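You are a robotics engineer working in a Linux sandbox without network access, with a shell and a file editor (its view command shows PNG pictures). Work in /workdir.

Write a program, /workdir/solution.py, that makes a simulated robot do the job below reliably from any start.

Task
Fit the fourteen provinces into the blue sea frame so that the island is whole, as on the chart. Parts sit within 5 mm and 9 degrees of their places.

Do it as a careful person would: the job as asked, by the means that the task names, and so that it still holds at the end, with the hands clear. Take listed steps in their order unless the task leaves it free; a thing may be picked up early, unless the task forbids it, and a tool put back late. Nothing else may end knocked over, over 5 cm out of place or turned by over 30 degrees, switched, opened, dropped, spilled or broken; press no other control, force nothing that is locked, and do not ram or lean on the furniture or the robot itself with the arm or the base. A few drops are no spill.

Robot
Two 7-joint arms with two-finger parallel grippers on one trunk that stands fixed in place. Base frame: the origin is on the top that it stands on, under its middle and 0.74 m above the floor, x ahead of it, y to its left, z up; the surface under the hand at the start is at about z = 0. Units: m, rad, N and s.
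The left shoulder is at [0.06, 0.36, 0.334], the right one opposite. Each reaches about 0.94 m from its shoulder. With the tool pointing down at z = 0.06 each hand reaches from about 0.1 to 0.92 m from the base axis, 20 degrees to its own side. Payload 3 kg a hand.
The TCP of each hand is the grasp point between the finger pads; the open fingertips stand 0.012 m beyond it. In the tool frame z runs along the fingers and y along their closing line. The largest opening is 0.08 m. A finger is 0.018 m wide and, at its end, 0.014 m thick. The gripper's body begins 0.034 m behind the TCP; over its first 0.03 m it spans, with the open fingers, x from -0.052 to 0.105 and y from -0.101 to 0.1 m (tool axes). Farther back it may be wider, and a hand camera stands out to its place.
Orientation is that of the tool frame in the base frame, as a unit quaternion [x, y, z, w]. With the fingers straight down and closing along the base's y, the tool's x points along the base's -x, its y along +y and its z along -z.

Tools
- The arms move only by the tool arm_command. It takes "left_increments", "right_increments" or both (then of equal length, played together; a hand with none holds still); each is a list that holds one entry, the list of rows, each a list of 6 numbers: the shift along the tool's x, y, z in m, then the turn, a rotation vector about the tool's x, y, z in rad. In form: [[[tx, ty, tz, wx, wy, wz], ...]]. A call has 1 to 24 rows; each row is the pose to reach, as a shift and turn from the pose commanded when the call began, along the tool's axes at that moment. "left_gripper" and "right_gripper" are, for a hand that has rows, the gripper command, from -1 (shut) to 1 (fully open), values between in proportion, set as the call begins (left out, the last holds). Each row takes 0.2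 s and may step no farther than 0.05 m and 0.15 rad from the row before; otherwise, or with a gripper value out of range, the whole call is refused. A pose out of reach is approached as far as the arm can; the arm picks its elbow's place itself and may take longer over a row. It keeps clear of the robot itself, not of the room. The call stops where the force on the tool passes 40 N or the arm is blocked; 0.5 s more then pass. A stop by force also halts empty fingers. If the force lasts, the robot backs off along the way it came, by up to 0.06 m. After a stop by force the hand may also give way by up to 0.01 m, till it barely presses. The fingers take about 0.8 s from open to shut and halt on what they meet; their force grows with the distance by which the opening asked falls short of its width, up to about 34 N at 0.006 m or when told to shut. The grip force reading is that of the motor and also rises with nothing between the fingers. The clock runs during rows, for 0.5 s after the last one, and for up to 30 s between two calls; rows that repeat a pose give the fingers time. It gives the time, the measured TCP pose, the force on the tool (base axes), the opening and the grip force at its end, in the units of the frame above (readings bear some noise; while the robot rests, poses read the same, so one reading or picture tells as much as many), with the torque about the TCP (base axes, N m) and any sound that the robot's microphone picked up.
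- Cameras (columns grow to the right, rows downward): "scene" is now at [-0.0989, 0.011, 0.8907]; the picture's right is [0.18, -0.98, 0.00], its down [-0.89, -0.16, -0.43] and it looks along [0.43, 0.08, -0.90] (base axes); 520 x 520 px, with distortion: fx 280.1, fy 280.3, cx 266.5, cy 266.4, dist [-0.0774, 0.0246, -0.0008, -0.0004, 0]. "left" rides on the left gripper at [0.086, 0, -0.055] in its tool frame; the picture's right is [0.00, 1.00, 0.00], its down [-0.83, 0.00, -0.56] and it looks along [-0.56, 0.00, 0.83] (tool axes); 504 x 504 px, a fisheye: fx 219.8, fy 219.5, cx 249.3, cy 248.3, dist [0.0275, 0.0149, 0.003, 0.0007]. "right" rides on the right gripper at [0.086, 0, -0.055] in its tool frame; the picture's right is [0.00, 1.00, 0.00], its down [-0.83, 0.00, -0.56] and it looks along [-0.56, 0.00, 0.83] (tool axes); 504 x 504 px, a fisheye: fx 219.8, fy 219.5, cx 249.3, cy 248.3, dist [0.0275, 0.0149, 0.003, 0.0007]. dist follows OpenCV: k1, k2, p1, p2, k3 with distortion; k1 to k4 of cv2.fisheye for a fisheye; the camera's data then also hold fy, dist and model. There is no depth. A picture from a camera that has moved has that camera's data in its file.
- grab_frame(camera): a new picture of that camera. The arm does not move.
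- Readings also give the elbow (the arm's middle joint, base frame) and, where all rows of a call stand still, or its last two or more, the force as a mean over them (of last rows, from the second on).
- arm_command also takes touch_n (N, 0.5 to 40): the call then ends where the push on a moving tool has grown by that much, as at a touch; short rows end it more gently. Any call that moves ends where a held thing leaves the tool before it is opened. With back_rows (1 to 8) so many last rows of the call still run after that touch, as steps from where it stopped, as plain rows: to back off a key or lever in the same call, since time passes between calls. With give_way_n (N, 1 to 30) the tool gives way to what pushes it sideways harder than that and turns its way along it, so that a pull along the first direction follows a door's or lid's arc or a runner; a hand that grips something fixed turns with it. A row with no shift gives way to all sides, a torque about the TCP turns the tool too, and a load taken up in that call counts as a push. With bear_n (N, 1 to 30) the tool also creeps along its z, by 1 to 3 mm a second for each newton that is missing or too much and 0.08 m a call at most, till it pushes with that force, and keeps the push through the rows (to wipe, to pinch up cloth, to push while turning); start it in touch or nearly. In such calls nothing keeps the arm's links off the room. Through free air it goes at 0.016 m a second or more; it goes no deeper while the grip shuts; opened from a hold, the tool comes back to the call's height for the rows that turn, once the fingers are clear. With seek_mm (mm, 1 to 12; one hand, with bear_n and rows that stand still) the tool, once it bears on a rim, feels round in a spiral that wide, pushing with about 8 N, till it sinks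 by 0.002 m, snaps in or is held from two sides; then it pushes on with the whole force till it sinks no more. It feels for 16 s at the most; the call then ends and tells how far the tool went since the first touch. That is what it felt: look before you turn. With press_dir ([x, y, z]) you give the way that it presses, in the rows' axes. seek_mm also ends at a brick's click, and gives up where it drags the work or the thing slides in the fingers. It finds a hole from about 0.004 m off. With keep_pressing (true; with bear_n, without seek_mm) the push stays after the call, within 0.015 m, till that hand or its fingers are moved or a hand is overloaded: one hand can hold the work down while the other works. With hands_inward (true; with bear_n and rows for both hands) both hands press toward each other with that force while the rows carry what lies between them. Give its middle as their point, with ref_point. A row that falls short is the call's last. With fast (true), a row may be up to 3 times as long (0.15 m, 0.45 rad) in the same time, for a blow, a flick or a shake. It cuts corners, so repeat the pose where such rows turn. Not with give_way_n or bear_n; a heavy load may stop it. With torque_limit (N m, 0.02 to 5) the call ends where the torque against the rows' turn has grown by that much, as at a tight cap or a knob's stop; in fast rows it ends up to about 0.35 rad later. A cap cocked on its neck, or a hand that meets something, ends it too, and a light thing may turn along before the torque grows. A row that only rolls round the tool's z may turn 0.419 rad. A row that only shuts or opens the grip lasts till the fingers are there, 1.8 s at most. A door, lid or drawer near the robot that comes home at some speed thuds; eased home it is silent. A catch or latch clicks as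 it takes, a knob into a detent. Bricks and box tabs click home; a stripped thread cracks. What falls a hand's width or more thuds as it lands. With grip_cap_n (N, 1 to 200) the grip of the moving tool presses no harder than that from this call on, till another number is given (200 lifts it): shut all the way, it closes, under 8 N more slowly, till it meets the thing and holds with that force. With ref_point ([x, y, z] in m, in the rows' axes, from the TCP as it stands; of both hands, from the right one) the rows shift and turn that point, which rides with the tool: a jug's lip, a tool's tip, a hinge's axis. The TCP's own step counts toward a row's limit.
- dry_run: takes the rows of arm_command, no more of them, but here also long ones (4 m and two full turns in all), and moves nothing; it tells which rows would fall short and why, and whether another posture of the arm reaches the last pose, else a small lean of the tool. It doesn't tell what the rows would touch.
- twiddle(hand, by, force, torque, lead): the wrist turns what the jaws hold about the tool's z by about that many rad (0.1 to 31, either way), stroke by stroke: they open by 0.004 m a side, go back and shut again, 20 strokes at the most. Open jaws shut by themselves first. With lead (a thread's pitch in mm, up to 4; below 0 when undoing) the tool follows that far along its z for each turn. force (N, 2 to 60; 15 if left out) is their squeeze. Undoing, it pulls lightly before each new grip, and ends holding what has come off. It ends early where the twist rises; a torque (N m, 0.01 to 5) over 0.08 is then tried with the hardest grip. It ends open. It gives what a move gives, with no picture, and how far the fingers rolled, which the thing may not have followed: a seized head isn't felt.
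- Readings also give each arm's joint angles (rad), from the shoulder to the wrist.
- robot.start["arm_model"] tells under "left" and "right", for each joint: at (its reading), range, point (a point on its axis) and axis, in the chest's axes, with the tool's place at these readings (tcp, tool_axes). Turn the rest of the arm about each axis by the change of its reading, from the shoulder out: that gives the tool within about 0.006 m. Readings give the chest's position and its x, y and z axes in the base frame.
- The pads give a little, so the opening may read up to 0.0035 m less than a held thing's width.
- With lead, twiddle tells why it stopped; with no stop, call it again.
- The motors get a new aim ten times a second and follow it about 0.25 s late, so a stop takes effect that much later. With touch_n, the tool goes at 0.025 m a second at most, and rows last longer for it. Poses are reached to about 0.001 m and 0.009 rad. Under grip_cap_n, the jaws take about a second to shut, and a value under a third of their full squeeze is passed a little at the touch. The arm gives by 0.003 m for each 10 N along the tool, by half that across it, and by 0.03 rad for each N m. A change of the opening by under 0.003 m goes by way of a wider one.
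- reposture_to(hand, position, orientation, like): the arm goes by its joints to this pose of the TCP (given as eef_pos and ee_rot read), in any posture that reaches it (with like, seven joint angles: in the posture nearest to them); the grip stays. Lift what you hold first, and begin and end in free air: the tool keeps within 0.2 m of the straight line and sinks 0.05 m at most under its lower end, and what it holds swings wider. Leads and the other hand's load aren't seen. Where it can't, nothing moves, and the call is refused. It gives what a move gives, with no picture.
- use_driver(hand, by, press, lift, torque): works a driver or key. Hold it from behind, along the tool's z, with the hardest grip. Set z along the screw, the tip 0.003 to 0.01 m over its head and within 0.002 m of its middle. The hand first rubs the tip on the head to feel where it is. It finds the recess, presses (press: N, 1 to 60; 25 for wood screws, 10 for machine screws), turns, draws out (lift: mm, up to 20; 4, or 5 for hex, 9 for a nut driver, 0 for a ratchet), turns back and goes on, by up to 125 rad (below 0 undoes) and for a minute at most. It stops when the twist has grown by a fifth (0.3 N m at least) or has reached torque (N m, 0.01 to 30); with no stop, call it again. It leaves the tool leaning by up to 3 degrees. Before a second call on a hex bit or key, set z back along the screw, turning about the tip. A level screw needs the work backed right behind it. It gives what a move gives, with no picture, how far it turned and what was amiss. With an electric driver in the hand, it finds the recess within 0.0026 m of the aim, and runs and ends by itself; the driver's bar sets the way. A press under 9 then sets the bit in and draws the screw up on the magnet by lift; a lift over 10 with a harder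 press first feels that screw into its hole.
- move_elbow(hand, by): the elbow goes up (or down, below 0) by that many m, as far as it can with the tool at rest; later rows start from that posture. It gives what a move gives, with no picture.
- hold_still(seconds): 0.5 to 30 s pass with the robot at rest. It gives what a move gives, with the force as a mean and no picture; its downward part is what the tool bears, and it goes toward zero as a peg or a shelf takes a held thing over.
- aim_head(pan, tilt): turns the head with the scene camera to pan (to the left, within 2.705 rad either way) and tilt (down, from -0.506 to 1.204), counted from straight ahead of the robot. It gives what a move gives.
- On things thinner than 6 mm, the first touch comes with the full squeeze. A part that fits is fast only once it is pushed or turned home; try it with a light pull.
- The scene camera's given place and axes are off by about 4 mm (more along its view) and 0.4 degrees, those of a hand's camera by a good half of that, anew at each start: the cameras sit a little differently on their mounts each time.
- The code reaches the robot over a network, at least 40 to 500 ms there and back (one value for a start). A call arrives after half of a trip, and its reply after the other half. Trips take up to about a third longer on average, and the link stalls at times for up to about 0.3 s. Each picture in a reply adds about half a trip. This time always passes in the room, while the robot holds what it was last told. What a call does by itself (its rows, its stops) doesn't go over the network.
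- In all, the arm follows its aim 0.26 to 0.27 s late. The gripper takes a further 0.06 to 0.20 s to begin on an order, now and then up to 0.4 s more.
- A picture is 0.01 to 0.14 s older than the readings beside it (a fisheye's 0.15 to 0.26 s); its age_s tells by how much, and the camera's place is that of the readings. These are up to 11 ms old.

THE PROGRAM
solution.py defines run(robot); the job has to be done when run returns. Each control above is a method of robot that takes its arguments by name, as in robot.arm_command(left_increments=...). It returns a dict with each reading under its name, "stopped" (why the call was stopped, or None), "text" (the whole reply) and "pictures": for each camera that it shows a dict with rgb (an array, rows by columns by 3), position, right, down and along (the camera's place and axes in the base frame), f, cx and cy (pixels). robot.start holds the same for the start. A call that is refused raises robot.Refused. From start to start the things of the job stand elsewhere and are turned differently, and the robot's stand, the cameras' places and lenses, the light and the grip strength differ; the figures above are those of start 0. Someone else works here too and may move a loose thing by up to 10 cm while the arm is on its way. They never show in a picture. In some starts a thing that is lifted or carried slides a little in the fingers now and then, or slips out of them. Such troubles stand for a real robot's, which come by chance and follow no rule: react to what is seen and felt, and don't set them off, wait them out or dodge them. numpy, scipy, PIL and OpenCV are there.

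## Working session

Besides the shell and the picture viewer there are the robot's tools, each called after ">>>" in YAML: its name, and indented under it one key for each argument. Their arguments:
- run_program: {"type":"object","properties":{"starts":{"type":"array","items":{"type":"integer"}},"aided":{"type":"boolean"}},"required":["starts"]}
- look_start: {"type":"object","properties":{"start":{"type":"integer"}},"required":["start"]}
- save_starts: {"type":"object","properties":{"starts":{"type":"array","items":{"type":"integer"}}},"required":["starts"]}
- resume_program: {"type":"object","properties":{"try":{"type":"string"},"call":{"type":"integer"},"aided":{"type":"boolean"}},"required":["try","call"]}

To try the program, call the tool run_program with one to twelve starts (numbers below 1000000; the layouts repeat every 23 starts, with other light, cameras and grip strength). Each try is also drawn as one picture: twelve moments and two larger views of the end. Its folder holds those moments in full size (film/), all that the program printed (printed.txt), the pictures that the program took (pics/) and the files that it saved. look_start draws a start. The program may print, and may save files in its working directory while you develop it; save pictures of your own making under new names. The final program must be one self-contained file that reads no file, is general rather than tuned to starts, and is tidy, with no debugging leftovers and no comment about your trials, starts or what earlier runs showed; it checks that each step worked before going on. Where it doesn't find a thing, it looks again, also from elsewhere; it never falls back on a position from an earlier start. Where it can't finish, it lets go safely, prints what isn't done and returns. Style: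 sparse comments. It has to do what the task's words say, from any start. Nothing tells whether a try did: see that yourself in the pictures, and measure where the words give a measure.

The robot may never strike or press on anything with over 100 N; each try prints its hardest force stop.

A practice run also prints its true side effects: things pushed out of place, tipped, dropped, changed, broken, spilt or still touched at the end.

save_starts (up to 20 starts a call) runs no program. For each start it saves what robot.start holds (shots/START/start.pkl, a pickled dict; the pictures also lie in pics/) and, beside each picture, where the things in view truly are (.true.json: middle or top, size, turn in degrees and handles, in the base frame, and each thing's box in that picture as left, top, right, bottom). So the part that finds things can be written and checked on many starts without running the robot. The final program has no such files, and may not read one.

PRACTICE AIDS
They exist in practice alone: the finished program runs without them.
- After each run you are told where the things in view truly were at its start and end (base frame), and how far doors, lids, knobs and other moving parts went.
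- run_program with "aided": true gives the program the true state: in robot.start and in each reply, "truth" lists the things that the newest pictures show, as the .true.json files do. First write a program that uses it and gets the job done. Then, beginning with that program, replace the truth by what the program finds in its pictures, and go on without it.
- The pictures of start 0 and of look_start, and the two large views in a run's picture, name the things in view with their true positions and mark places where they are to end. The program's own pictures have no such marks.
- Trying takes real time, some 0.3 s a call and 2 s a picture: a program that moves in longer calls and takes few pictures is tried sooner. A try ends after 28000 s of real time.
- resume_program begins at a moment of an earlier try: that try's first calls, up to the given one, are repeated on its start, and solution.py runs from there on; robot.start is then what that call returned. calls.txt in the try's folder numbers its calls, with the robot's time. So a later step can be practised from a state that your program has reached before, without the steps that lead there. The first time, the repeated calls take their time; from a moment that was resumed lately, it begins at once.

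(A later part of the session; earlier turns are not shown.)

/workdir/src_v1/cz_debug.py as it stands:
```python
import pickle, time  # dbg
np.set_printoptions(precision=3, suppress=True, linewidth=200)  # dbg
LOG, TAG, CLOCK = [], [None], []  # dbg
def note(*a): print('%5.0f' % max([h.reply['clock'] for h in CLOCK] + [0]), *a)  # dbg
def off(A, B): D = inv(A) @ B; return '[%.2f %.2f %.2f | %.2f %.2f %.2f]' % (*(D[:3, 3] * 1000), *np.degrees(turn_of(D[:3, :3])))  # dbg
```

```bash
                if over is not None and plan.hand.slack(over[None])[0] > -0.002:
                    best = plan._replace(over=over) if best is None or plan.cost < best.cost else best
                    break
            if best and best.cost < good:
                break
        return best

    def free_spots(self, piece):
        """A few places in the open to set a piece down, among those where the pieces lay."""
        spots = np.array([(x, y, PLATE) for x in np.arange(0.1, 0.6, 0.02) for y in np.arange(-0.6, 1, 0.02)])
        spots = spots[self.is_free(spots, PIECE_RADIUS + 0.008, piece) & (self.table.find_simplex(spots[:, :2]) >= 0)]
        feet = cdist(spots, [hand.foot for hand in self.hands] + [np.zeros(3)])
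        cost = (10 * np.maximum(0.26 - feet, 0).sum(1) + 10 * np.maximum(0.13 - self.room.distance(spots), 0)
                + 5 * np.maximum(feet - 0.8, 0).sum(1) + np.linalg.norm(spots - self.frame[:3, 3], axis=1))
        chosen = []
        for spot in spots[np.argsort(cost)]:
            if len(chosen) < 3 and all(np.linalg.norm(spot - other) > 0.12 for other in chosen):
                chosen.append(spot)
        return [level(*spot, yaw_of(piece.pose) + turn) for spot in chosen for turn in np.arange(4) * np.pi / 2]

    def staging_plan(self, piece):
        """A plan to move a piece into the open, with whatever grip reaches it."""
        pinches = []
        for grip in plate_grips(piece) if on_table(piece.pose) else []:
            fingers = np.outer([-1, 1], [0, grip.width / 2 + FINGER_ROOM, 0])
            if self.is_free(apply(piece.pose @ grip.pose, fingers), 0.012, piece).all():
                pinches.append(grip)
        grip_sets = EXACT_GRIPS + [(knob_grips([-0.45], 0.005), 5), (pinches, np.inf)]
        return self.plan(piece.pose, self.free_spots(piece), [(grips, 5) for grips, _ in grip_sets], self.hands, piece.failed)

    # Handling

    def approach(self, plan):
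        plan.hand.mate.park()
        plan.hand.fingers(plan.grip.width + FINGER_ROOM)
        plan.hand.travel(plan.over)

    def grasp(self, hand, T, grip):
        """Goes down on a thing at pose T, and shuts the fingers."""
        goal = T @ grip.pose
        hand.posture_at(goal, -0.003)
        hand.shift(rigid(goal[:3, :3], goal[:3, 3] + 0.022 * T[:3, 2]))
        if not hand.move(rigid(goal[:3, :3], goal[:3, 3] + 0.004 * T[:3, 2]), touch_n=5):
            raise Blocked('the fingers met something')
        hand.shift(goal)
        before = hand.pose  # dbg
        hand.fingers(0)
        note('  grip', off(goal, before), off(goal, hand.pose), '%.4f of %.4f' % (hand.gap, grip.width))  # dbg
        if abs(hand.gap + 0.0015 - grip.width) > 0.002 + 0.1 * grip.width:
            raise Blocked('the fingers missed it')

    def release(self, hand):
        hand.load = None
        hand.fingers(min(max(hand.gap + 0.0015, 2 * KNOB_RADIUS) + FINGER_ROOM, 0.08))
        if TAG[0][0] == 'seated': TAG[0] = ('opened', TAG[0][1]); hand.look()  # dbg
        hand.rise(CARRY + 0.022)

    def pick(self, piece, plan):
        hand = plan.hand
        self.approach(plan)
        TAG[0] = ('hover', piece.name)  # dbg
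        for _ in range(3):
            if self.locate(hand.look(), piece) < 0.006:
                break
            hand.shift(raised(piece.pose @ plan.grip.pose, HOVER))
        self.grasp(hand, piece.pose, plan.grip)
        hand.load = inv(hand.pose) @ piece.pose
        hand.put(raised(piece.pose, 0.012))
        hand.put(carried(piece.pose))
        if not hand.holds():
            raise Blocked('it stayed behind')

    def carry(self, hand, goal):
        """Takes the load to carrying height over a pose."""
        hand.mind(hand.mate.q)
        (postures, costs), = hand.choices([goal @ inv(hand.load)], least=-0.004)
        for q in postures[np.argsort(costs + hand.effort(postures, hand.q))[:6]]:
            over = hand.settle(q, carried(goal) @ inv(hand.load))
            if over is not None and hand.slack(over[None])[0] > -0.006:
                return hand.travel(over)
        raise Blocked(f'the {hand.side} arm cannot take it there')

    def set_down(self, hand, piece):
        """Lowers the load till it touches, and lets go."""
        for _ in range(3):
            if not hand.move(raised(hand.pose, PLATE - 0.004 - (hand.pose @ hand.load)[2, 3]), 0.004, touch_n=3):
                break
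        piece.pose, piece.trust = hand.pose @ hand.load, 0.5
        note('  set down', piece.pose[:3, 3])  # dbg
        self.release(hand)

    def miss(self, hand, piece, force, torque):
        """The step in the piece's axes (x, y, turn) that takes it off the rim on which it bears."""
        lever = np.cross(UP, torque + np.cross([0, 0, 0.022], force)) / max(force[2], 3)
        spot = apply(inv(hand.load), hand.pose[:3, :3].T @ lever) * [1, 1, 0]
        k = np.argmax(unit(piece.points) @ spot)
        inward = np.cross(UP, piece.tangents[k])
        note('    bears at', spot[:2] * 1000, 'rim', piece.points[k, :2] * 1000, force, torque)  # dbg
        sure = min(np.linalg.norm(spot) / np.linalg.norm(piece.points[k]), 1)
        return 0.0007 * sure * np.r_[inward[:2], np.cross(piece.points[k], inward)[2] / 0.04 ** 2]

    def enter(self, hand, piece, entry):
        """Gets the piece down between its neighbours; where it lands on a rim, it is moved away from that."""
        offset = np.zeros(3)
        for attempt in range(12):
            aim = entry @ level(*offset[:2], 0, offset[2])
            hand.put(raised(self.frame @ aim, PLATE + 0.003))
            TAG[0] = ('low', piece.name)  # dbg
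            if self.watch(hand, piece) > 0.01:
                raise Blocked('the frame has moved')
            hand.put(raised(self.frame @ aim, PLATE + 0.001))
            force, torque = hand.force, hand.torque
            note('  above', off(self.frame @ entry, hand.pose @ hand.load))  # dbg
            if all(hand.put(raised(self.frame @ aim, height)) < 0.0014 for height in (PLATE - 0.0022, PLATE - 0.0042)):
                note('  IN after', attempt, off(self.frame @ entry, hand.pose @ hand.load), hand.force - force)  # dbg
                return
            note('  perched', off(self.frame @ entry, hand.pose @ hand.load))  # dbg
            D = inv(self.frame @ entry) @ hand.pose @ hand.load
            offset = (0.8 * np.r_[D[:2, 3], yaw_of(D)] + self.miss(hand, piece, hand.force - force, hand.torque - torque)
                      + self.rng.normal(0, [0.00015, 0.00015, 0.005]))
        raise Blocked('it does not go in')

    def insert(self, hand, piece):
        TAG[0] = ('over', piece.name)  # dbg
        for _ in range(3):
            self.carry(hand, self.frame @ piece.home)
            if self.watch(hand, piece) < 0.01:
                break
            self.room.knobs = self.knobs(piece)
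        entry, seat = self.tray.way_in(piece)
        note('  play %.2f' % self.tray.play, off(piece.home, entry), off(piece.home, seat))  # dbg
        self.enter(hand, piece, entry)
        hand.put(raised(self.frame @ seat, 0.002))
        note('  slid', off(self.frame @ seat, hand.pose @ hand.load), hand.force)  # dbg
        short = hand.put(raised(self.frame @ seat, -0.0007))
        note('  floor', off(self.frame @ seat, hand.pose @ hand.load), hand.force)  # dbg
        if short > 0.0037:
            raise Blocked('it does not go down')
        D = inv(self.frame) @ hand.pose @ hand.load
        piece.seat = level(*D[:2, 3], piece.home[2, 3], yaw_of(D))
        TAG[0] = ('seated', piece.name); hand.look()  # dbg
        self.release(hand)
        TAG[0] = ('placed', piece.name)  # dbg
        view = hand.look()
        self.track_frame(view)
        self.track_seats(view, piece)

    def bring(self, piece):
        """One go at a piece: into its place, or else into the open."""
        if not piece.trust:
            self.find(piece)
        self.room.knobs = self.knobs(piece)
        hands = [hand for hand in self.hands if hand.calibrated]
        direct = self.plan(piece.pose, [self.frame @ piece.home], EXACT_GRIPS, hands, piece.failed)
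        plan = direct if direct and direct.cost < 7 else self.staging_plan(piece)
        plan = min([p for p in (direct, plan) if p], key=lambda p: p.cost + 1.5 * (p is not direct), default=None)
        if plan is None:
            raise Blocked('it is out of reach')
        note('==', piece.name, plan.hand.side, 'direct' if plan is direct else plan.goal[:2, 3], '%.2f lean %.2f width %.3f' % (plan.cost, plan.grip.pose[2, 0], plan.grip.width), plan.over)  # dbg
        piece.failed.append((plan.hand, plan.grip.pose))
        self.pick(piece, plan)
        if plan is direct:
            self.insert(plan.hand, piece)
        else:
            self.carry(plan.hand, plan.goal)
            self.set_down(plan.hand, piece)
        piece.failed.clear()

    def recover(self, piece):
        """After a failed step, gets the hands free and clear."""
        for hand in self.hands:
            if hand.holds():
                hand.rise(hand.pose[2, 3] + CARRY + PLATE - (hand.pose @ hand.load)[2, 3])
                for spot in [piece.pose] * int(on_table(piece.pose)) + self.free_spots(piece):
                    with suppress(Blocked):
                        if hand.holds():
                            self.carry(hand, spot)
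                        break
            if hand.holds():
                self.set_down(hand, piece)
            elif hand.load is not None:
                piece.pose, piece.trust = level(*(hand.pose @ hand.load)[:2, 3], PLATE, 0), 0
            if hand.opening == 0:
                self.release(hand)
            hand.rise(CARRY + 0.022)

    def crowding(self, frame):
        """By how much the places in a frame are too near to the arms' feet or the mast."""
        places = apply(frame, np.array([piece.home[:3, 3] for piece in self.pieces]))
        return (np.array([0.17, 0.17, 0.12]) - cdist(places, [hand.foot for hand in self.hands] + [np.zeros(3)])).max()

    def free_frame(self):
        """Draws the frame a little toward the open, by its rim."""
        rim = np.c_[np.vstack([np.linspace(a, b, 15) for a, b in zip(SEA[0], np.roll(SEA[0], 1, 0))]), np.zeros(60)]

        def cost(T):
            pushed = np.maximum(PIECE_RADIUS - cdist(apply(T, rim), self.knobs()).min(0), 0).sum()
            return max(self.crowding(T), 0) + 0.3 * pushed + 0.1 * apart(T, self.frame)[0]
        goal = min((level(x, y, 0, 0) @ self.frame for x, y in product(grid(0.04, 0.005), repeat=2) if np.hypot(x, y) < 0.04), key=cost)
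        self.room.knobs = self.knobs()
        plan = self.plan(self.frame, [goal], [(rim_grips(), np.inf)], self.hands)
        note('free frame', self.crowding(self.frame), self.crowding(goal), goal[:2, 3] - self.frame[:2, 3], plan and (plan.hand.side, plan.cost, plan.grip.pose[:3, 3]))  # dbg
        if plan:
            self.approach(plan)
            TAG[0] = ('rim',)  # dbg
            self.track_frame(plan.hand.look())
            self.grasp(plan.hand, self.frame, plan.grip)
            plan.hand.move(goal @ plan.grip.pose, 0.005, touch_n=25)
            self.frame = goal
            self.release(plan.hand)
            self.track_frame(plan.hand.look())

    def prepare(self):
        for hand in self.hands:
            hand.fingers(2 * KNOB_RADIUS + FINGER_ROOM)
            hand.rise(0.36)
        for hand in self.hands:
            self.take_in(hand.look())
        self.survey(self.pieces, grid(0.5, 0.5))
        self.survey([], ALL_YAWS[::2])
        if self.frame is None or self.room.chart is None:
            raise Blocked('the frame and the chart are not both to be seen')
        things = np.vstack([self.knobs()[:, :2], apply(self.frame, np.c_[SEA[0], np.zeros(4)])[:, :2]])
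        self.table = Delaunay(things)
        self.room.span = things[:, 1].min() - 0.15, things[:, 1].max() + 0.15
        self.room.wall = max(self.room.wall, things[:, 0].max() + PIECE_RADIUS)
        for hand in sorted(self.hands, key=lambda hand: np.abs(hand.q - PARK).max() < 0.3):
            self.calibrate(hand)
        if self.crowding(self.frame) > 0.018:
            try:
                self.free_frame()
            except Blocked as trouble:
                note('BLOCKED', trouble)  # dbg
                self.recover(None)

    def work(self):
        self.prepare()
        for _ in range(3):
            for piece in self.loose():
                for _ in range(7):
                    try:
                        self.bring(piece)
                    except Blocked as trouble:
                        note('BLOCKED', trouble)  # dbg
                        self.recover(piece)
                    if piece.seat is not None:
                        break
            self.inspect()
            if not self.loose():
                break


def run(robot):
    job = Job(robot)
    CLOCK[:], JOB[:] = job.hands, [job]  # dbg
    try:
        job.work()
        for hand in job.hands:
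            hand.park()
    except (Blocked, robot.Refused) as trouble:
        print('Stopped:', trouble)
    finally:  # dbg
        pickle.dump(LOG, open('log.pkl', 'wb'))  # dbg
    for piece in job.loose():
        print(f'Not done: the {piece.name} province is not in its place.')
E
python3 - <<'E'
s=open('/workdir/src/a_head.py').read()
s=s.replace("from itertools import permutations\n","from collections import namedtuple\nfrom contextlib import suppress\nfrom itertools import permutations, product\n").replace("from scipy.spatial.distance","from scipy.spatial import Delaunay\nfrom scipy.spatial.distance")
open('/workdir/src/a_head.py','w').write(s)
s=open('/workdir/src/cz_debug.py').read()
s=s.replace("LOG, TAG, CLOCK = [], [None], []","LOG, TAG, CLOCK, JOB = [], [('start',)], [], []")
open('/workdir/src/cz_debug.py','w').write(s)
E
./build.sh
cat > dev/t15.py <<'E'
exec(open('/workdir/dev/t13.py').read().split("if __name__")[0])
class R: pass
for s in map(int,sys.argv[1:]):
    r=R(); r.start=pickle.load(open(f'shots/{s}/start.pkl','rb')); job=Job(r); CLOCK[:]=job.hands
    F,C,P=layout(s)
    if C is None: C=level(0.54,F[1,3],0,-np.pi/2)
    job.frame=F; job.room.chart=C; job.room.wall=C[0,3]+CHART_DEPTH+CHART_HALF_WIDTH*abs(C[0,0])
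    for p in job.pieces: p.pose=P.get(p.name); p.trust=1
    things=np.vstack([job.knobs()[:,:2],apply(F,np.c_[SEA[0],np.zeros(4)])[:,:2]]); job.table=Delaunay(things)
    job.room.span=things[:,1].min()-.15,things[:,1].max()+.15; job.room.wall=max(job.room.wall,things[:,0].max()+PIECE_RADIUS)
    if s==11: job.frame=level(0,-.035,0,0)@F
    out=[];t=time.time()
    for h in job.hands: h.q=PARK.copy()
    for p in job.pieces:
        if p.pose is None: p.seat=p.home; continue
        job.room.knobs=job.knobs(p)
        d=job.plan(p.pose,[job.frame@p.home],EXACT_GRIPS,job.hands)
        o='%s%.1f/%.1f'%(d.hand.side[0],d.cost,d.grip.pose[2,0]) if d else 'NONE'
        if not d or d.cost>7:
            g=job.staging_plan(p)
            o+='[%s r=%.3f %s]'%(p.name,min(np.linalg.norm(p.pose[:2,3]-h.foot[:2]) for h in job.hands),'%s%.1f/%.2f w%.3f %s'%(g.hand.side[0],g.cost,g.grip.pose[2,0],g.grip.width,g.goal[:2,3]) if g else 'NOSTAGE')
            if g:
                d2=job.plan(g.goal,[job.frame@p.home],EXACT_GRIPS,job.hands); o+='->%.1f'%d2.cost if d2 else '->NONE'
        out.append(o); p.seat=p.home
    print(s,'crowd %.3f'%job.crowding(F),'%.0fs'%(time.time()-t),' '.join(out),flush=True)
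E
export OMP_NUM_THREADS=1; python3 dev/t15.py 0 1 2 3 4 5 6 7 8 9 10 11 > /tmp/c0 2>&1 & python3 /workdir/dev/t15.py 12 13 14 15 16 17 18 19 20 21 22 > /tmp/c1 2>&1; wait; cat /tmp/c0 /tmp/c1
```

```text
1337 solution.py
0 crowd -0.124 2s l1.7/0.0 l2.1/0.0 l1.7/0.0 l5.6/0.6 r1.6/0.0 l2.1/0.0 l2.3/0.0 l1.9/0.0 r1.9/-0.2 r1.2/0.0 r2.0/0.0 r1.4/0.0 r2.9/-0.2 l4.5/0.5
1 crowd -0.016 3s r2.0/0.0 r2.2/0.0 l2.9/-0.2 l4.1/0.0 r1.3/0.0 r3.5/0.0 l3.5/0.3 l6.0/0.6 l3.5/0.3 l3.9/0.0 l4.4/0.0 l5.0/0.6 r2.4/0.0 l4.3/0.0
2 crowd -0.138 3s l1.6/0.0 r1.4/0.0 l1.7/0.0 r1.4/0.0 r2.1/0.0 l5.1/-0.2 l2.0/0.0 r2.0/-0.2 r2.3/0.0 l2.3/0.0 l2.4/0.3 r1.3/0.0 r2.6/-0.2 l1.8/0.3
3 crowd -0.111 3s r3.5/0.3 r2.5/0.3 r2.1/0.3 l2.3/0.0 r2.4/0.0 l1.8/0.0 l4.7/-0.2 l1.7/0.0 r1.8/0.0 r2.2/-0.2 l2.2/0.3 l1.7/0.0 l2.2/0.0 r2.0/0.0
4 crowd -0.074 3s l4.0/0.0 l2.8/0.0 r2.9/-0.2 l3.7/0.3 l2.8/0.0 l1.8/0.3 l2.1/0.3 l2.2/0.0 l2.1/0.0 l3.9/0.3 l3.1/-0.2 l2.5/0.3 l4.8/0.6 l2.4/0.0
5 crowd -0.087 2s l3.0/-0.2 l1.4/0.0 l2.1/0.0 r2.3/0.0 r2.0/0.0 l4.7/0.5 l2.0/0.0 r2.3/0.0 r2.0/0.0 r1.9/0.0 r4.1/-0.2 l2.1/0.0 l2.0/0.0 l2.1/0.0
6 crowd -0.157 3s l2.1/0.0 l3.8/0.0 NONE[eastern green r=0.140 l7.9/-0.34 w0.057 [ 0.34 -0.18]]->1.3 l2.1/0.0 l1.3/0.0 l2.3/0.0 l2.0/0.0 NONE[northern green r=0.135 NOSTAGE] r1.4/0.0 l2.3/0.0 r1.7/0.0 r1.8/0.0 r2.1/0.0 l2.6/0.3
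7 crowd -0.053 4s NONE[south-east teal r=0.132 r8.4/-0.34 w0.040 [0.2  0.16]]->1.5 r1.5/0.0 r2.4/0.0 l3.8/0.3 l5.0/-0.2 r1.6/0.0 l3.5/0.0 l3.0/0.3 l2.4/0.0 l2.5/0.3 l3.7/0.0 l2.5/0.3 NONE[western orange r=0.141 l9.0/-0.43 w0.014 [0.42 0.1 ]]->3.3 l3.4/0.0
8 crowd -0.186 3s l1.8/-0.2 l5.9/0.6 l1.4/0.0 l2.1/0.0 r2.4/0.0 l1.5/0.0 r1.7/0.0 l2.2/0.0 r1.8/0.0 l1.6/0.0 l2.5/0.0 l3.2/0.3 r2.3/0.3 NONE[south-west pink r=0.621 l6.3/-0.43 w0.014 [ 0.24 -0.16]]->1.9
9 crowd -0.172 3s r2.4/0.3 r2.6/-0.2 l2.4/0.0 r1.9/0.0 l1.5/0.0 l1.6/0.0 r1.6/0.0 l2.6/0.3 r1.9/0.0 l7.3/-0.2[inland red r=0.572 l6.1/-0.25 w0.014 [ 0.36 -0.28]]->1.9 l5.2/0.6 l2.3/0.0 l1.8/0.0 l2.6/0.0
10 crowd -0.198 2s l1.5/0.0 l1.8/0.0 l2.0/-0.2 l2.0/0.0 r1.9/0.0 r2.7/0.0 l4.3/0.0 r2.1/0.3 r1.7/0.0 l1.7/0.0 l3.5/0.0 l2.0/0.0 l2.1/0.0 r1.3/0.0
11 crowd 0.038 4s l5.6/0.6 r3.3/0.0 r2.9/0.3 l5.2/0.6 r2.8/-0.2 r2.0/0.0 l4.3/0.5 NONE[northern green r=0.121 NOSTAGE] l2.6/0.3 l3.8/0.3 l4.0/0.3 r2.0/0.0 l3.9/0.3
12 crowd -0.071 4s r1.6/0.0 r1.4/0.0 l2.9/0.0 l2.1/0.0 r2.6/0.0 r2.4/0.0 l2.4/0.0 r4.6/-0.2 l2.9/0.3 l3.4/0.3 l4.7/0.3 l3.5/0.0 r4.3/-0.2 l6.0/0.3
13 crowd -0.142 3s r3.9/0.3 l1.7/0.0 l2.1/0.0 l1.4/0.0 r2.1/0.0 l1.0/0.0 l4.6/-0.2 r6.5/0.6 r1.5/0.0 r1.8/0.0 r3.0/0.3 l2.2/0.0 l2.6/-0.2 r2.0/0.0
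14 crowd -0.155 2s r2.8/0.0 l1.8/0.0 l2.4/0.0 r1.8/0.0 r2.0/0.0 l1.3/0.0 l1.7/0.0 l2.4/0.0 r1.8/0.0 r2.5/-0.2 r2.2/0.0 r1.6/0.0 l2.0/0.0 r2.1/0.0
15 crowd -0.106 5s l1.4/0.0 l1.8/0.0 NONE[eastern green r=0.131 l6.8/-0.34 w0.050 [ 0.3  -0.26]]->0.9 l1.8/0.0 l2.5/0.0 r1.8/0.3 r2.2/0.0 l9.0/0.6[northern green r=0.145 l5.1/0.64 w0.014 [0.26 0.14]]->2.0 r1.8/0.0 r2.2/0.0 r2.0/0.0 l2.5/0.3 l2.9/-0.2 l2.4/0.0
16 crowd -0.157 2s l3.0/0.0 l1.9/0.0 l1.0/0.0 l2.0/0.0 r2.0/0.0 l5.4/0.6 r1.7/0.0 r2.3/0.0 r1.5/0.0 l1.8/0.0 r2.1/0.0 l2.0/0.3 l2.3/0.3 r1.7/0.0
17 crowd -0.030 5s l2.3/0.0 r2.6/0.0 l7.1/0.5[eastern green r=0.173 l5.5/0.48 w0.014 [ 0.34 -0.16]]->2.2 r2.4/0.0 r2.6/0.3 l1.9/0.0 l2.0/0.0 r2.2/0.0 r2.2/0.0 l2.8/0.0 NONE[southern orange r=0.119 NOSTAGE] l2.0/0.0 l1.9/0.0 l2.5/0.0
18 crowd -0.154 3s r2.1/0.0 l1.5/0.0 r5.9/0.6 r1.8/0.0 r1.6/0.0 l1.5/0.0 r1.4/0.0 NONE[northern green r=0.136 r5.2/-0.43 w0.014 [0.38 0.28]]->1.2 l2.8/0.0 l2.3/0.3 r1.2/0.0 l2.8/0.0 l3.5/0.0
19 crowd -0.012 4s l4.7/0.0 r3.6/0.3 r3.6/-0.2 l3.0/0.0 r2.1/0.0 l2.9/0.3 l3.1/0.0 l2.4/0.3 l1.8/0.3 l1.8/0.3 l2.7/0.0 l2.1/0.0 l3.7/0.3 l2.1/0.0
20 crowd -0.157 3s l1.3/0.0 l1.4/0.0 l2.4/0.3 l2.7/0.3 r1.7/0.0 l2.3/0.0 l2.0/0.0 r1.4/0.0 r1.1/0.0 r1.8/0.0 l2.9/0.3 l2.2/0.0 l2.7/0.0 l3.9/0.5
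21 crowd -0.078 4s l5.3/0.6 r1.0/0.0 r2.6/0.3 l2.6/0.3 r1.9/0.0 r1.3/0.0 l2.5/0.3 l4.4/0.6 l3.6/-0.2 l2.1/0.3 l2.6/0.3 l2.0/0.3 l3.4/0.5 l3.6/0.0
22 crowd -0.160 4s r2.1/0.3 l1.8/0.0 l5.9/-0.2 r2.2/0.0 l1.3/0.0 l2.3/0.0 r1.6/0.0 r3.4/-0.2 r2.5/0.3 l2.4/0.0 l3.4/0.3 r8.8/0.6[western purple r=0.140 r8.2/-0.43 w0.014 [0.34 0.22]]->1.5 l3.1/0.3 l2.1/0.3
```

```bash
cd /workdir && ls && ls src dev && wc -l src/*.py && cat build.sh
```

```text
__pycache__
build.sh
dev
pics
runs
shots
solution.py
src
src_v1
start0
dev:
armexp.py
cal0.npy
chart_mosaic.npy
coast0.npy
e1.py
exp3.py
exp4.py
exp5.py
exp5b.py
exp6.py
feas.py
frame.pkl
frame_mosaic.npy
geo.py
jig.pkl
kin.py
lay.py
lib.py
m0.png
m1.png
mb.py
mb1.py
mb2.py
mb3.py
mb4.py
mb5.py
mb6.py
mb7.py
mkmodel.py
model.pkl
mont.py
pieces.pkl
t1.py
t10.py
t11.py
t12.py
t13.py
t14.py
t15.py
t2.py
t3.py
t4.py
t5.py
t6.py
t7.py
t8.py
t9.py
truth.py

src:
a_head.py
b_model.py
c_geom.py
cz_debug.py
d_arm.py
e_vision.py
ez_tray.py
f_hand.py
fz_grips.py
g_job.py
   17 src/a_head.py
   47 src/b_model.py
   72 src/c_geom.py
    5 src/cz_debug.py
  215 src/d_arm.py
  238 src/e_vision.py
   55 src/ez_tray.py
  142 src/f_hand.py
   47 src/fz_grips.py
  499 src/g_job.py
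 1337 total
#!/bin/bash
cd /workdir
if [ "$1" = final ]; then cat src/*.py | grep -v '# dbg$' | python3 dev/tidy.py > solution.py; else cat src/*.py > solution.py; fi
python3 -m py_compile solution.py && wc -l solution.py
```

```bash
cd /workdir && cat src/a_head.py src/c_geom.py src/cz_debug.py src/d_arm.py && cut -c1-200 src/b_model.py
```

```text
"""Fits the fourteen provinces of the island puzzle into the sea frame.

The hand cameras find the frame, the chart and the pieces by their outlines. Each piece is taken by its
knob, measured in the hand, and lowered into its place by touch; a piece that no single grip can bring
there is set down and taken anew.
"""
from collections import namedtuple
from contextlib import suppress
from itertools import permutations, product

import cv2
import numpy as np
from scipy.optimize import minimize
from scipy.spatial import Delaunay
from scipy.spatial.distance import cdist
from scipy.spatial.transform import Rotation

UP = np.array([0.0, 0.0, 1.0])


def unit(v):
    return v / np.maximum(np.linalg.norm(v, axis=-1, keepdims=True), 1e-12)


def dot(a, b):
    return np.sum(a * b, axis=-1)


def wrap(a):
    return (a + np.pi) % (2 * np.pi) - np.pi


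def spin(axis, angle):
    k = np.cross(np.eye(3), axis)
    a = np.asarray(angle, float)[..., None, None]
    return np.eye(3) + np.sin(a) * k + (1 - np.cos(a)) * (k @ k)


def angle_about(axis, a, b):
    return np.arctan2(dot(axis, np.cross(a, b)), dot(a, b))


def hand_axes(yaw, lean=0.0):
    """Fingers down; a positive lean raises the camera's side."""
    return spin(UP, yaw) @ np.diag([-1.0, 1.0, -1.0]) @ spin([0, 1, 0], lean)


def rigid(R, p):
    T = np.eye(4)
    T[:3, :3], T[:3, 3] = R, p
    return T


def level(x, y, z, yaw):
    return rigid(spin(UP, yaw), [x, y, z])


def nudge(v):
    return rigid(Rotation.from_rotvec(v[3:]).as_matrix(), v[:3])


def turn_of(R):
    return Rotation.from_matrix(R).as_rotvec()


def raised(T, dz):
    return rigid(T[:3, :3], T[:3, 3] + dz * UP)


def apply(T, points):
    return points @ T[:3, :3].T + T[:3, 3]


def yaw_of(T):
    return np.arctan2(T[1, 0] - T[0, 1], T[0, 0] + T[1, 1])


def tilt_of(T):
    return np.arccos(min(T[2, 2], 1.0))


def apart(A, B):
    """Distance and angle between two poses."""
    return np.linalg.norm(A[:3, 3] - B[:3, 3]), np.linalg.norm(turn_of(A[:3, :3].T @ B[:3, :3]))


inv = np.linalg.inv


import pickle, time  # dbg
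np.set_printoptions(precision=3, suppress=True, linewidth=200)  # dbg
LOG, TAG, CLOCK, JOB = [], [('start',)], [], []  # dbg
def note(*a): print('%5.0f' % max([h.reply['clock'] for h in CLOCK] + [0]), *a)  # dbg
def off(A, B): D = inv(A) @ B; return '[%.2f %.2f %.2f | %.2f %.2f %.2f]' % (*(D[:3, 3] * 1000), *np.degrees(turn_of(D[:3, :3])))  # dbg
# The right arm, stretched upward, as rods (link, end, end, radius) in mm from its foot.
ARM_RODS = [
    (0, (0, -22, 0), (0, 22, 0), 86), (0, (0, -8, 65), (0, 8, 65), 78), (0, (0, 0, 110), (0, 0, 140), 70),
    (0, (-90, -15, 5), (-90, 15, 5), 78), (0, (-45, 0, 55), (-45, 0, 55), 74),
    (1, (0, 0, 170), (0, 0, 200), 56), (1, (0, -15, 230), (0, -72, 334), 56), (1, (0, -36, 334), (0, 0, 334), 56),
    (2, (0, 36, 334), (0, 72, 334), 56), (2, (0, 60, 365), (0, 10, 446), 56), (2, (0, 0, 480), (0, 0, 520), 56),
    (3, (0, 0, 555), (82, 56, 650), 57), (4, (82, 0, 650), (82, -56, 650), 57), (4, (55, -40, 685), (0, 0, 750), 57),
    (5, (0, 0, 785), (0, 0, 825), 57), (5, (0, 55, 865), (0, 85, 990), 40), (5, (0, 80, 1034), (0, 40, 1034), 50),
    (6, (0, 0, 1034), (-44, 0, 1034), 48), (6, (-88, 0, 995), (-88, 0, 1060), 46),
    (7, (-88, 0, 1085), (-88, 0, 1100), 45)]
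# The hand, in mm along the tool's axes; the fingers come last.
HAND_RODS = [
    ((0, -77, -58), (0, 77, -58), 25), ((0, -77, -82), (0, 77, -82), 26), ((0, -65, -118), (0, 65, -118), 28),
    ((-10, 90, -46), (10, 90, -46), 12), ((-10, -90, -46), (10, -90, -46), 12),
    ((-40, -5, -55), (-40, 5, -55), 13), ((-40, -5, -71), (-40, 5, -71), 13),
    ((88, 0, -66), (88, 0, -66), 19), ((40, 0, -90), (65, 0, -78), 10)]
FINGER_RODS = [((0, 23, -1), (0, 35, -24), 11), ((0, -23, -1), (0, -35, -24), 11)]
MAST_RODS = [((0, 0, 10), (0, 0, 70), 36), ((-15, 0, 110), (-150, 0, 850), 30), ((-110, 0, 900), (-110, 0, 900), 90)]
BODY_MARGIN, CHART_MARGIN, CRUISE_FLOOR = 0.03, 0.02, 0.043


def beads(a, b, radius):
    count = int(np.ceil(np.linalg.norm(np.subtract(b, a)) / (0.8 * radius))) + 1
    return np.c_[np.linspace(a, b, count), np.full(count, radius)] / 1000


MAST = np.vstack([beads(*rod) for rod in MAST_RODS])


class Room:
    """What the arms have to keep clear of, as far as it has been seen."""

    def __init__(self):
        self.chart, self.span, self.knobs = None, None, np.zeros((0, 3))
        self.wall = 0.68

    def distance(self, p):
        if self.chart is None:
            return np.minimum(p[..., 2] - CHART_HEIGHT + np.maximum(0.4 - p[..., 0], 0), self.wall + 0.05 - p[..., 0])
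        x, y, z = np.moveaxis(apply(inv(self.chart), p), -1, 0)
        face = np.maximum(-y * np.sin(CHART_LEAN) + z * np.cos(CHART_LEAN), z - CHART_HEIGHT)
        side = np.abs(x) - CHART_HALF_WIDTH
        # Beside the pieces, the chart's row of the table may hold other tall things.
        if self.span is not None:
            side = np.minimum(side, np.minimum(p[..., 1] - self.span[0], self.span[1] - p[..., 1]))
        wedge = np.hypot(np.maximum(face, 0), np.maximum(side, 0)) + np.minimum(np.maximum(face, side), 0)
        return np.minimum(wedge, self.wall + CHART_MARGIN - p[..., 0] - 0.1 * z)


class Chain:
    """Kinematics and clearances of one arm."""

    def __init__(self, model, chest, room):
        axis = unit(np.array(model['axis'], float))
        point = np.array(model['point']) + chest
        tcp, tool = np.array(model['tcp']) + chest, np.array(model['tool_axes']).T
        for i in range(7):
            back = spin(axis[i], -model['at'][i])
            axis[i + 1:] = axis[i + 1:] @ back.T
            point[i + 1:] = (point[i + 1:] - point[i]) @ back.T + point[i]
            tcp, tool = back @ (tcp - point[i]) + point[i], back @ tool
        self.axis, self.point, self.tcp, self.tool = np.round(axis), point, tcp, np.round(tool)
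        self.low, self.high = np.array(model['range']).T + [[0.025], [-0.025]]
        self.foot = point[0] * [1, 1, 0]
        self.outward = np.sign(self.foot[1])
        self.room = room
        self.others = MAST
        parts = [(k, beads(*rod) * [1, -self.outward, 1, 1] + [*self.foot, 0]) for k, *rod in ARM_RODS]
        parts += [(k, beads(*rod) + [*tcp, 0]) for k, rods in ((7, HAND_RODS), (8, FINGER_RODS)) for rod in rods]
        self.link = np.concatenate([[k] * len(b) for k, b in parts])
        shape = np.vstack([b for _, b in parts])
        self.centre, self.radius = shape[:, :3], shape[:, 3]

    def links(self, q):
        R, t = [np.broadcast_to(np.eye(3), q.shape[:-1] + (3, 3))], [np.zeros(q.shape[:-1] + (3,))]
        for i in range(7):
            turned = R[-1] @ spin(self.axis[i], q[..., i])
            t.append(t[-1] + (R[-1] - turned) @ self.point[i])
            R.append(turned)
        return R, t

    def forward(self, q):
        R, t = self.links(q)
        return R[7] @ self.tool, R[7] @ self.tcp + t[7]

    def balls(self, q):
        R, t = self.links(q)
        return np.concatenate([self.centre[self.link == k] @ np.swapaxes(R[min(k, 7)], -1, -2)
                               + t[min(k, 7)][..., None, :] for k in range(9)], -2)

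    def slack(self, q, floor=None):
        """Room to spare for each posture; with floor, the fingers too must stay above that height."""
        if len(q) > 400:
            return np.concatenate([self.slack(q[i:i + 400], floor) for i in range(0, len(q), 400)])
        balls, r = self.balls(q), self.radius
        far, wrist, trunk, body = self.link >= 3, self.link >= 5, self.link <= 2, (self.link >= 5) & (self.link < 8)
        a, b = balls[:, wrist], balls[:, trunk]
        squares = dot(a, a)[:, :, None] + dot(b, b)[:, None] - 2 * a @ np.swapaxes(b, 1, 2)
        own = (np.sqrt(np.maximum(squares, 0)) - r[trunk]).min(2) - r[wrist]
        rest = (cdist(balls[:, far].reshape(-1, 3), self.others[:, :3]) - self.others[:, 3]).min(1)
        height = balls[..., 2] - r
        gaps = [own - BODY_MARGIN, rest.reshape(len(q), -1) - r[far] - BODY_MARGIN,
                self.room.distance(balls[:, far]) - r[far] - CHART_MARGIN,
                balls[:, far, 0] - r[far] + 0.3, height[:, far & (self.link < 7)] - 0.07,
                3 * (height[:, body] - 0.024) if floor is None else 3 * (height[:, wrist] - floor),
                np.minimum(q - self.low, self.high - q) / 4]
        if len(self.room.knobs):
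            near = cdist(balls[:, body].reshape(-1, 3), self.room.knobs).min(1)
            gaps.append(3 * (near.reshape(len(q), -1) - r[body] - 0.013))
        return np.min([g.min(1) for g in gaps], 0)

    def postures(self, R, p, swings):
        """The arm's postures (..., swing, 8, 7) for tool poses, nan where there is none.

        A swing turns the wrist about the tool's axis, away from the line to the arm's foot.
        """
        inward = np.einsum('...ij,...i->...j', R, (self.foot - p) * [1, 1, 0])
        q7 = wrap(-self.axis[6, 2] * np.arctan2(inward[..., 1], inward[..., 0])[..., None] + swings)
        link6 = (R @ self.tool.T)[..., None, :, :] @ spin(self.axis[6], -q7)
        a6, a7 = link6[..., 1], link6[..., 2]
        span = (p - self.point[0])[..., None, :] + link6 @ (self.point[4] - self.tcp)
        upper, fore = self.point[3] - self.point[0], self.point[4] - self.point[3]
        bend = (dot(span, span) - upper @ upper - fore @ fore) / (2 * np.linalg.norm(upper) * np.linalg.norm(fore))
        found = []
        with np.errstate(invalid='ignore'):
            q4 = np.arccos(bend) + angle_about(self.axis[3], fore, upper)
            rise = (spin(self.axis[3], -q4) @ upper + fore)[..., 2]
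            flat = span - a6 * dot(span, a6)[..., None]
            off = np.arccos(rise / np.linalg.norm(flat, axis=-1))[..., None]
            for side in (1, -1):
                a5 = unit(flat) * np.cos(off) + side * np.cross(a6, unit(flat)) * np.sin(off)
                a4 = unit(np.cross(span, a5))
                a3 = a5 * np.cos(q4)[..., None] - np.cross(a4, a5) * np.sin(q4)[..., None]
                for a2 in (unit(np.cross(UP, a3)), unit(np.cross(a3, UP))):
                    q = np.stack([np.arctan2(-a2[..., 0], a2[..., 1]), angle_about(a2, UP, a3), angle_about(a3, a2, a4),
                                  q4, angle_about(a5, a4, a6), angle_about(a6, a5, a7)], -1) * self.axis[:6].sum(1)
                    found += [np.concatenate([q, last[..., None]], -1) for last in (q7, q7 - 2 * np.pi)]
            q = np.stack(found, -2)
            q[~((q > self.low) & (q < self.high)).all(-1) | (np.abs(q[..., 2]) > 2.0)] = np.nan
        return q

    def settle(self, q, T, rows=slice(None)):
        """The posture nearest to q that has the tool at a pose, in the given rows of the pose's error."""
        for _ in range(12):
            turns, shifts = self.links(q)
            now = turns[7] @ self.tcp + shifts[7]
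            error = np.r_[T[:3, 3] - now, turn_of(T[:3, :3] @ (turns[7] @ self.tool).T)][rows]
            if np.abs(error).max() < 1e-4:
                return q
            axes = np.array([turns[i] @ self.axis[i] for i in range(7)])
            pivots = np.array([turns[i] @ self.point[i] + shifts[i] for i in range(7)])
            ease = np.clip(np.minimum(q - self.low, self.high - q) / 0.15, 0.05, 1)
            J = np.hstack([np.cross(axes, now - pivots), axes]).T[rows] * ease
            q = q + ease * (J.T @ np.linalg.solve(J @ J.T + 1e-6 * np.eye(len(J)), error))
        return None

    def at(self, q):
        return rigid(*self.forward(q))

    def levelled(self, q, load, height):
        """A posture near q with the tool at a height, and with the load, if there is one, level."""
        T = self.at(q)
        if load is not None:
            T = level(0, 0, 0, yaw_of(T @ load)) @ inv(load)
        return self.settle(q, rigid(T[:3, :3], height * UP), [2] if load is None else [2, 3, 4])

    def leg(self, a, b, load, depth=4):
        """Postures after a up to b, between which straight joint moves keep the tool's height; None if there are none."""
        middle, height = (a + b) / 2, (self.at(a)[2, 3] + self.at(b)[2, 3]) / 2
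        T = self.at(middle)
        sag = height - T[2, 3]
        kept = sag < 0.004 + 0.15 * max(height - 0.09, 0) and (load is None or sag > -0.012 and tilt_of(T @ load) < 0.12)
        if kept and np.abs(b - a)[:6].max() < 1.0:
            return [b]
        middle = self.levelled(middle, load, height) if not kept else middle
        if middle is None or depth == 0:
            return None
        halves = self.leg(a, middle, load, depth - 1), self.leg(middle, b, load, depth - 1)
        return halves[0] + halves[1] if all(halves) else None

    def route(self, start, goal, load, rng):
        """Postures from start to goal with clear straight joint moves between them, or None."""
        floor = CRUISE_FLOOR + (0 if load is None else PLATE)
        least = min(0.004, self.slack(np.array([start, goal]), floor).min() - 0.003)

        def clear(a, b):
            path = self.leg(a, b, load)
            steps = [np.linspace(p, q, int(np.abs(q - p).max() / 0.04) + 2) for p, q in zip([a] + (path or []), path or [])]
            return path if path and self.slack(np.vstack(steps), floor).min() >= least else None
        if path := clear(start, goal):
            return path
        low = np.maximum(np.minimum(start, goal) - 0.9, self.low)
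        high = np.minimum(np.maximum(start, goal) + 0.9, self.high)
        trees = [[[start]], [[goal]]]
        for turn in range(400):
            aim, tips = rng.uniform(low, high), []
            for tree, stride in ((trees[turn % 2], 0.6), (trees[1 - turn % 2], np.inf)):
                branch = min(tree, key=lambda b: np.linalg.norm(b[-1] - aim))
                aim = branch[-1] + (aim - branch[-1]) * min(1, stride / np.linalg.norm(aim - branch[-1]))
                if load is not None and not tips:
                    aim = self.levelled(aim, load, self.at(start)[2, 3])
                if aim is None or not clear(branch[-1], aim):
                    break
                tips.append(branch + [aim])
                tree.append(tips[-1])
            if len(tips) == 2:
                stops, path = tips[turn % 2][1:] + tips[1 - turn % 2][-2::-1], [start]
                while stops:
                    for k in range(len(stops), 0, -1):
                        if part := clear(path[-1], stops[k - 1]):
                            break
                    path, stops = path + (part or stops[:1]), stops[k:]
                return path[1:]
        return None

# The puzzle as the chart draws it, in tenths of a mm from the middle of the frame: the coast, and for each
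# province its name, knob and outline, in the order that gives each the most room.
COAST = (-1224, -2, -1175, 151, -1083, 260, -957, 333, -828, 383, -738, 429, -695, 492, -678, 602, -656, 709, -583,
    811, -455, 860, -300, 853, -132, 815, 44, 785, 218, 788, 542, 856, 709, 856, 836, 807, 920, 718, 1016, 524, 1075,
    442, 1146, 361, 1211, 262, 1245, 146, 1251, -4, 1244, -188, 1249, -403, 1231, -518, 1159, -615, 1021, -669, 842,
    -672, 520, -623, 417, -639, 222, -783, 51, -845, -142, -861, -285, -830, -409, -777, -517, -739, -641, -723, -790,
    -718, -969, -697, -1110, -641, -1203, -546, -1244, -425, -1250, -296, -1244, -163)
PROVINCES = [
    ('south-east teal', (1024, -352), (839, -90, 805, -221, 859, -373, 798, -507, 832, -614, 830, -655, 1016, -653,
     1149, -601, 1217, -508, 1232, -399, 1227, -191, 1232, -42, 1067, -52, 984, -125)),
    ('eastern purple', (604, -330), (498, -26, 422, -126, 375, -232, 297, -331, 397, -388, 440, -522, 446, -618, 519,
     -606, 813, -646, 817, -613, 783, -507, 844, -373, 790, -221, 825, -87, 750, -80, 667, -12)),
    ('eastern green', (936, 175), (994, 515, 881, 433, 754, 404, 704, 347, 640, 244, 658, 143, 677, -2, 755, -66, 839,
     -74, 980, -109, 1059, -38, 1235, -27, 1229, 143, 1194, 258, 1134, 348)),
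    ('southern red', (149, -553), (-127, -349, -80, -498, -52, -622, -83, -705, 2, -831, 44, -830, 210, -770, 429,
     -611, 427, -527, 384, -396, 285, -341, 222, -314, 137, -314, 4, -380)),
    ('north-east pink', (633, 618), (295, 640, 365, 493, 478, 492, 589, 365, 691, 355, 748, 417, 874, 447, 992, 534,
     906, 709, 826, 795, 702, 841, 585, 840, 335, 797)),
    ('inland yellow', (396, 204), (69, 255, 128, 130, 306, 3, 414, -115, 492, -13, 663, 1, 628, 251, 686, 343, 585,
     351, 471, 478, 369, 479, 173, 362, 165, 320)),
    ('inland teal', (85, -98), (-63, 191, -72, 97, -125, 3, -209, -83, -147, -155, -110, -222, -132, -332, 2, -365,
     132, -300, 220, -298, 285, -320, 364, -225, 407, -126, 299, -10, 207, 59, 119, 117, 57, 248)),
    ('northern green', (42, 544), (-176, 804, -186, 640, -226, 520, -190, 422, -145, 388, -109, 271, -66, 202, 148,
     320, 165, 380, 263, 428, 349, 489, 278, 638, 317, 791, 220, 770, 42, 768)),
    ('north-west yellow', (-442, 594), (-735, 403, -667, 342, -571, 337, -494, 413, -355, 385, -205, 420, -242, 520,
     -200, 645, -191, 811, -295, 837, -452, 845, -574, 798, -643, 701, -683, 481)),
    ('inland red', (-371, 180), (-689, 190, -647, 105, -581, 29, -475, -28, -383, -27, -313, -6, -225, -72, -138, 11,
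     -89, 92, -78, 190, -123, 261, -159, 380, -198, 407, -357, 371, -490, 399, -567, 321, -664, 328)),
    ('southern orange', (-314, -614), (-671, -705, -499, -725, -271, -817, -137, -846, -15, -834, -99, -706, -67,
     -623, -93, -501, -144, -343, -241, -388, -325, -459, -492, -437, -621, -516, -602, -628)),
    ('western purple', (-438, -233), (-696, -78, -706, -177, -652, -273, -658, -420, -624, -502, -496, -423, -329,
     -446, -248, -377, -146, -330, -124, -224, -159, -162, -232, -85, -317, -20, -396, -42, -486, -41, -588, 16)),
    ('western orange', (-917, 58), (-1228, -178, -1133, -218, -970, -157, -823, -216, -720, -174, -709, -71, -600, 23,
     -706, 175, -677, 334, -752, 401, -958, 314, -1072, 247, -1161, 143, -1209, -8)),
    ('south-west pink', (-921, -438), (-1229, -192, -1235, -298, -1228, -420, -1190, -538, -1102, -628, -964, -682,
     -793, -702, -686, -705, -617, -624, -633, -513, -672, -424, -666, -274, -716, -186, -821, -231, -970, -171,
     -1132, -233))]
FRAME_HALF = np.array([0.1395, 0.0995])
PLATE, TRAY, RIM, KNOB, KNOB_RADIUS, PIECE_RADIUS = 0.008, 0.011, 0.018, 0.019, 0.007, 0.041
CHART_HALF_WIDTH, CHART_DEPTH, CHART_HEIGHT, CHART_LEAN = 0.21, 0.195, 0.27, np.radians(60)
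CHART_SCALE, CHART_MIDDLE = 1.307, 0.144
# Logarithms of red and of blue over green, less those of the bare wood.
TINTS = {'wood': (0, 0), 'grey': (-0.24, 0.33), 'sea': (-0.64, 0.5), 'yellow': (-0.07, -0.39),
         'green': (-0.47, -0.15), 'pink': (0.11, 0.4), 'orange': (0.19, -0.29), 'purple': (0.04, 0.68),
         'red': (0.47, 0.15), 'teal': (-0.73, 0.24)}
COLOURS = list(TINTS)
```

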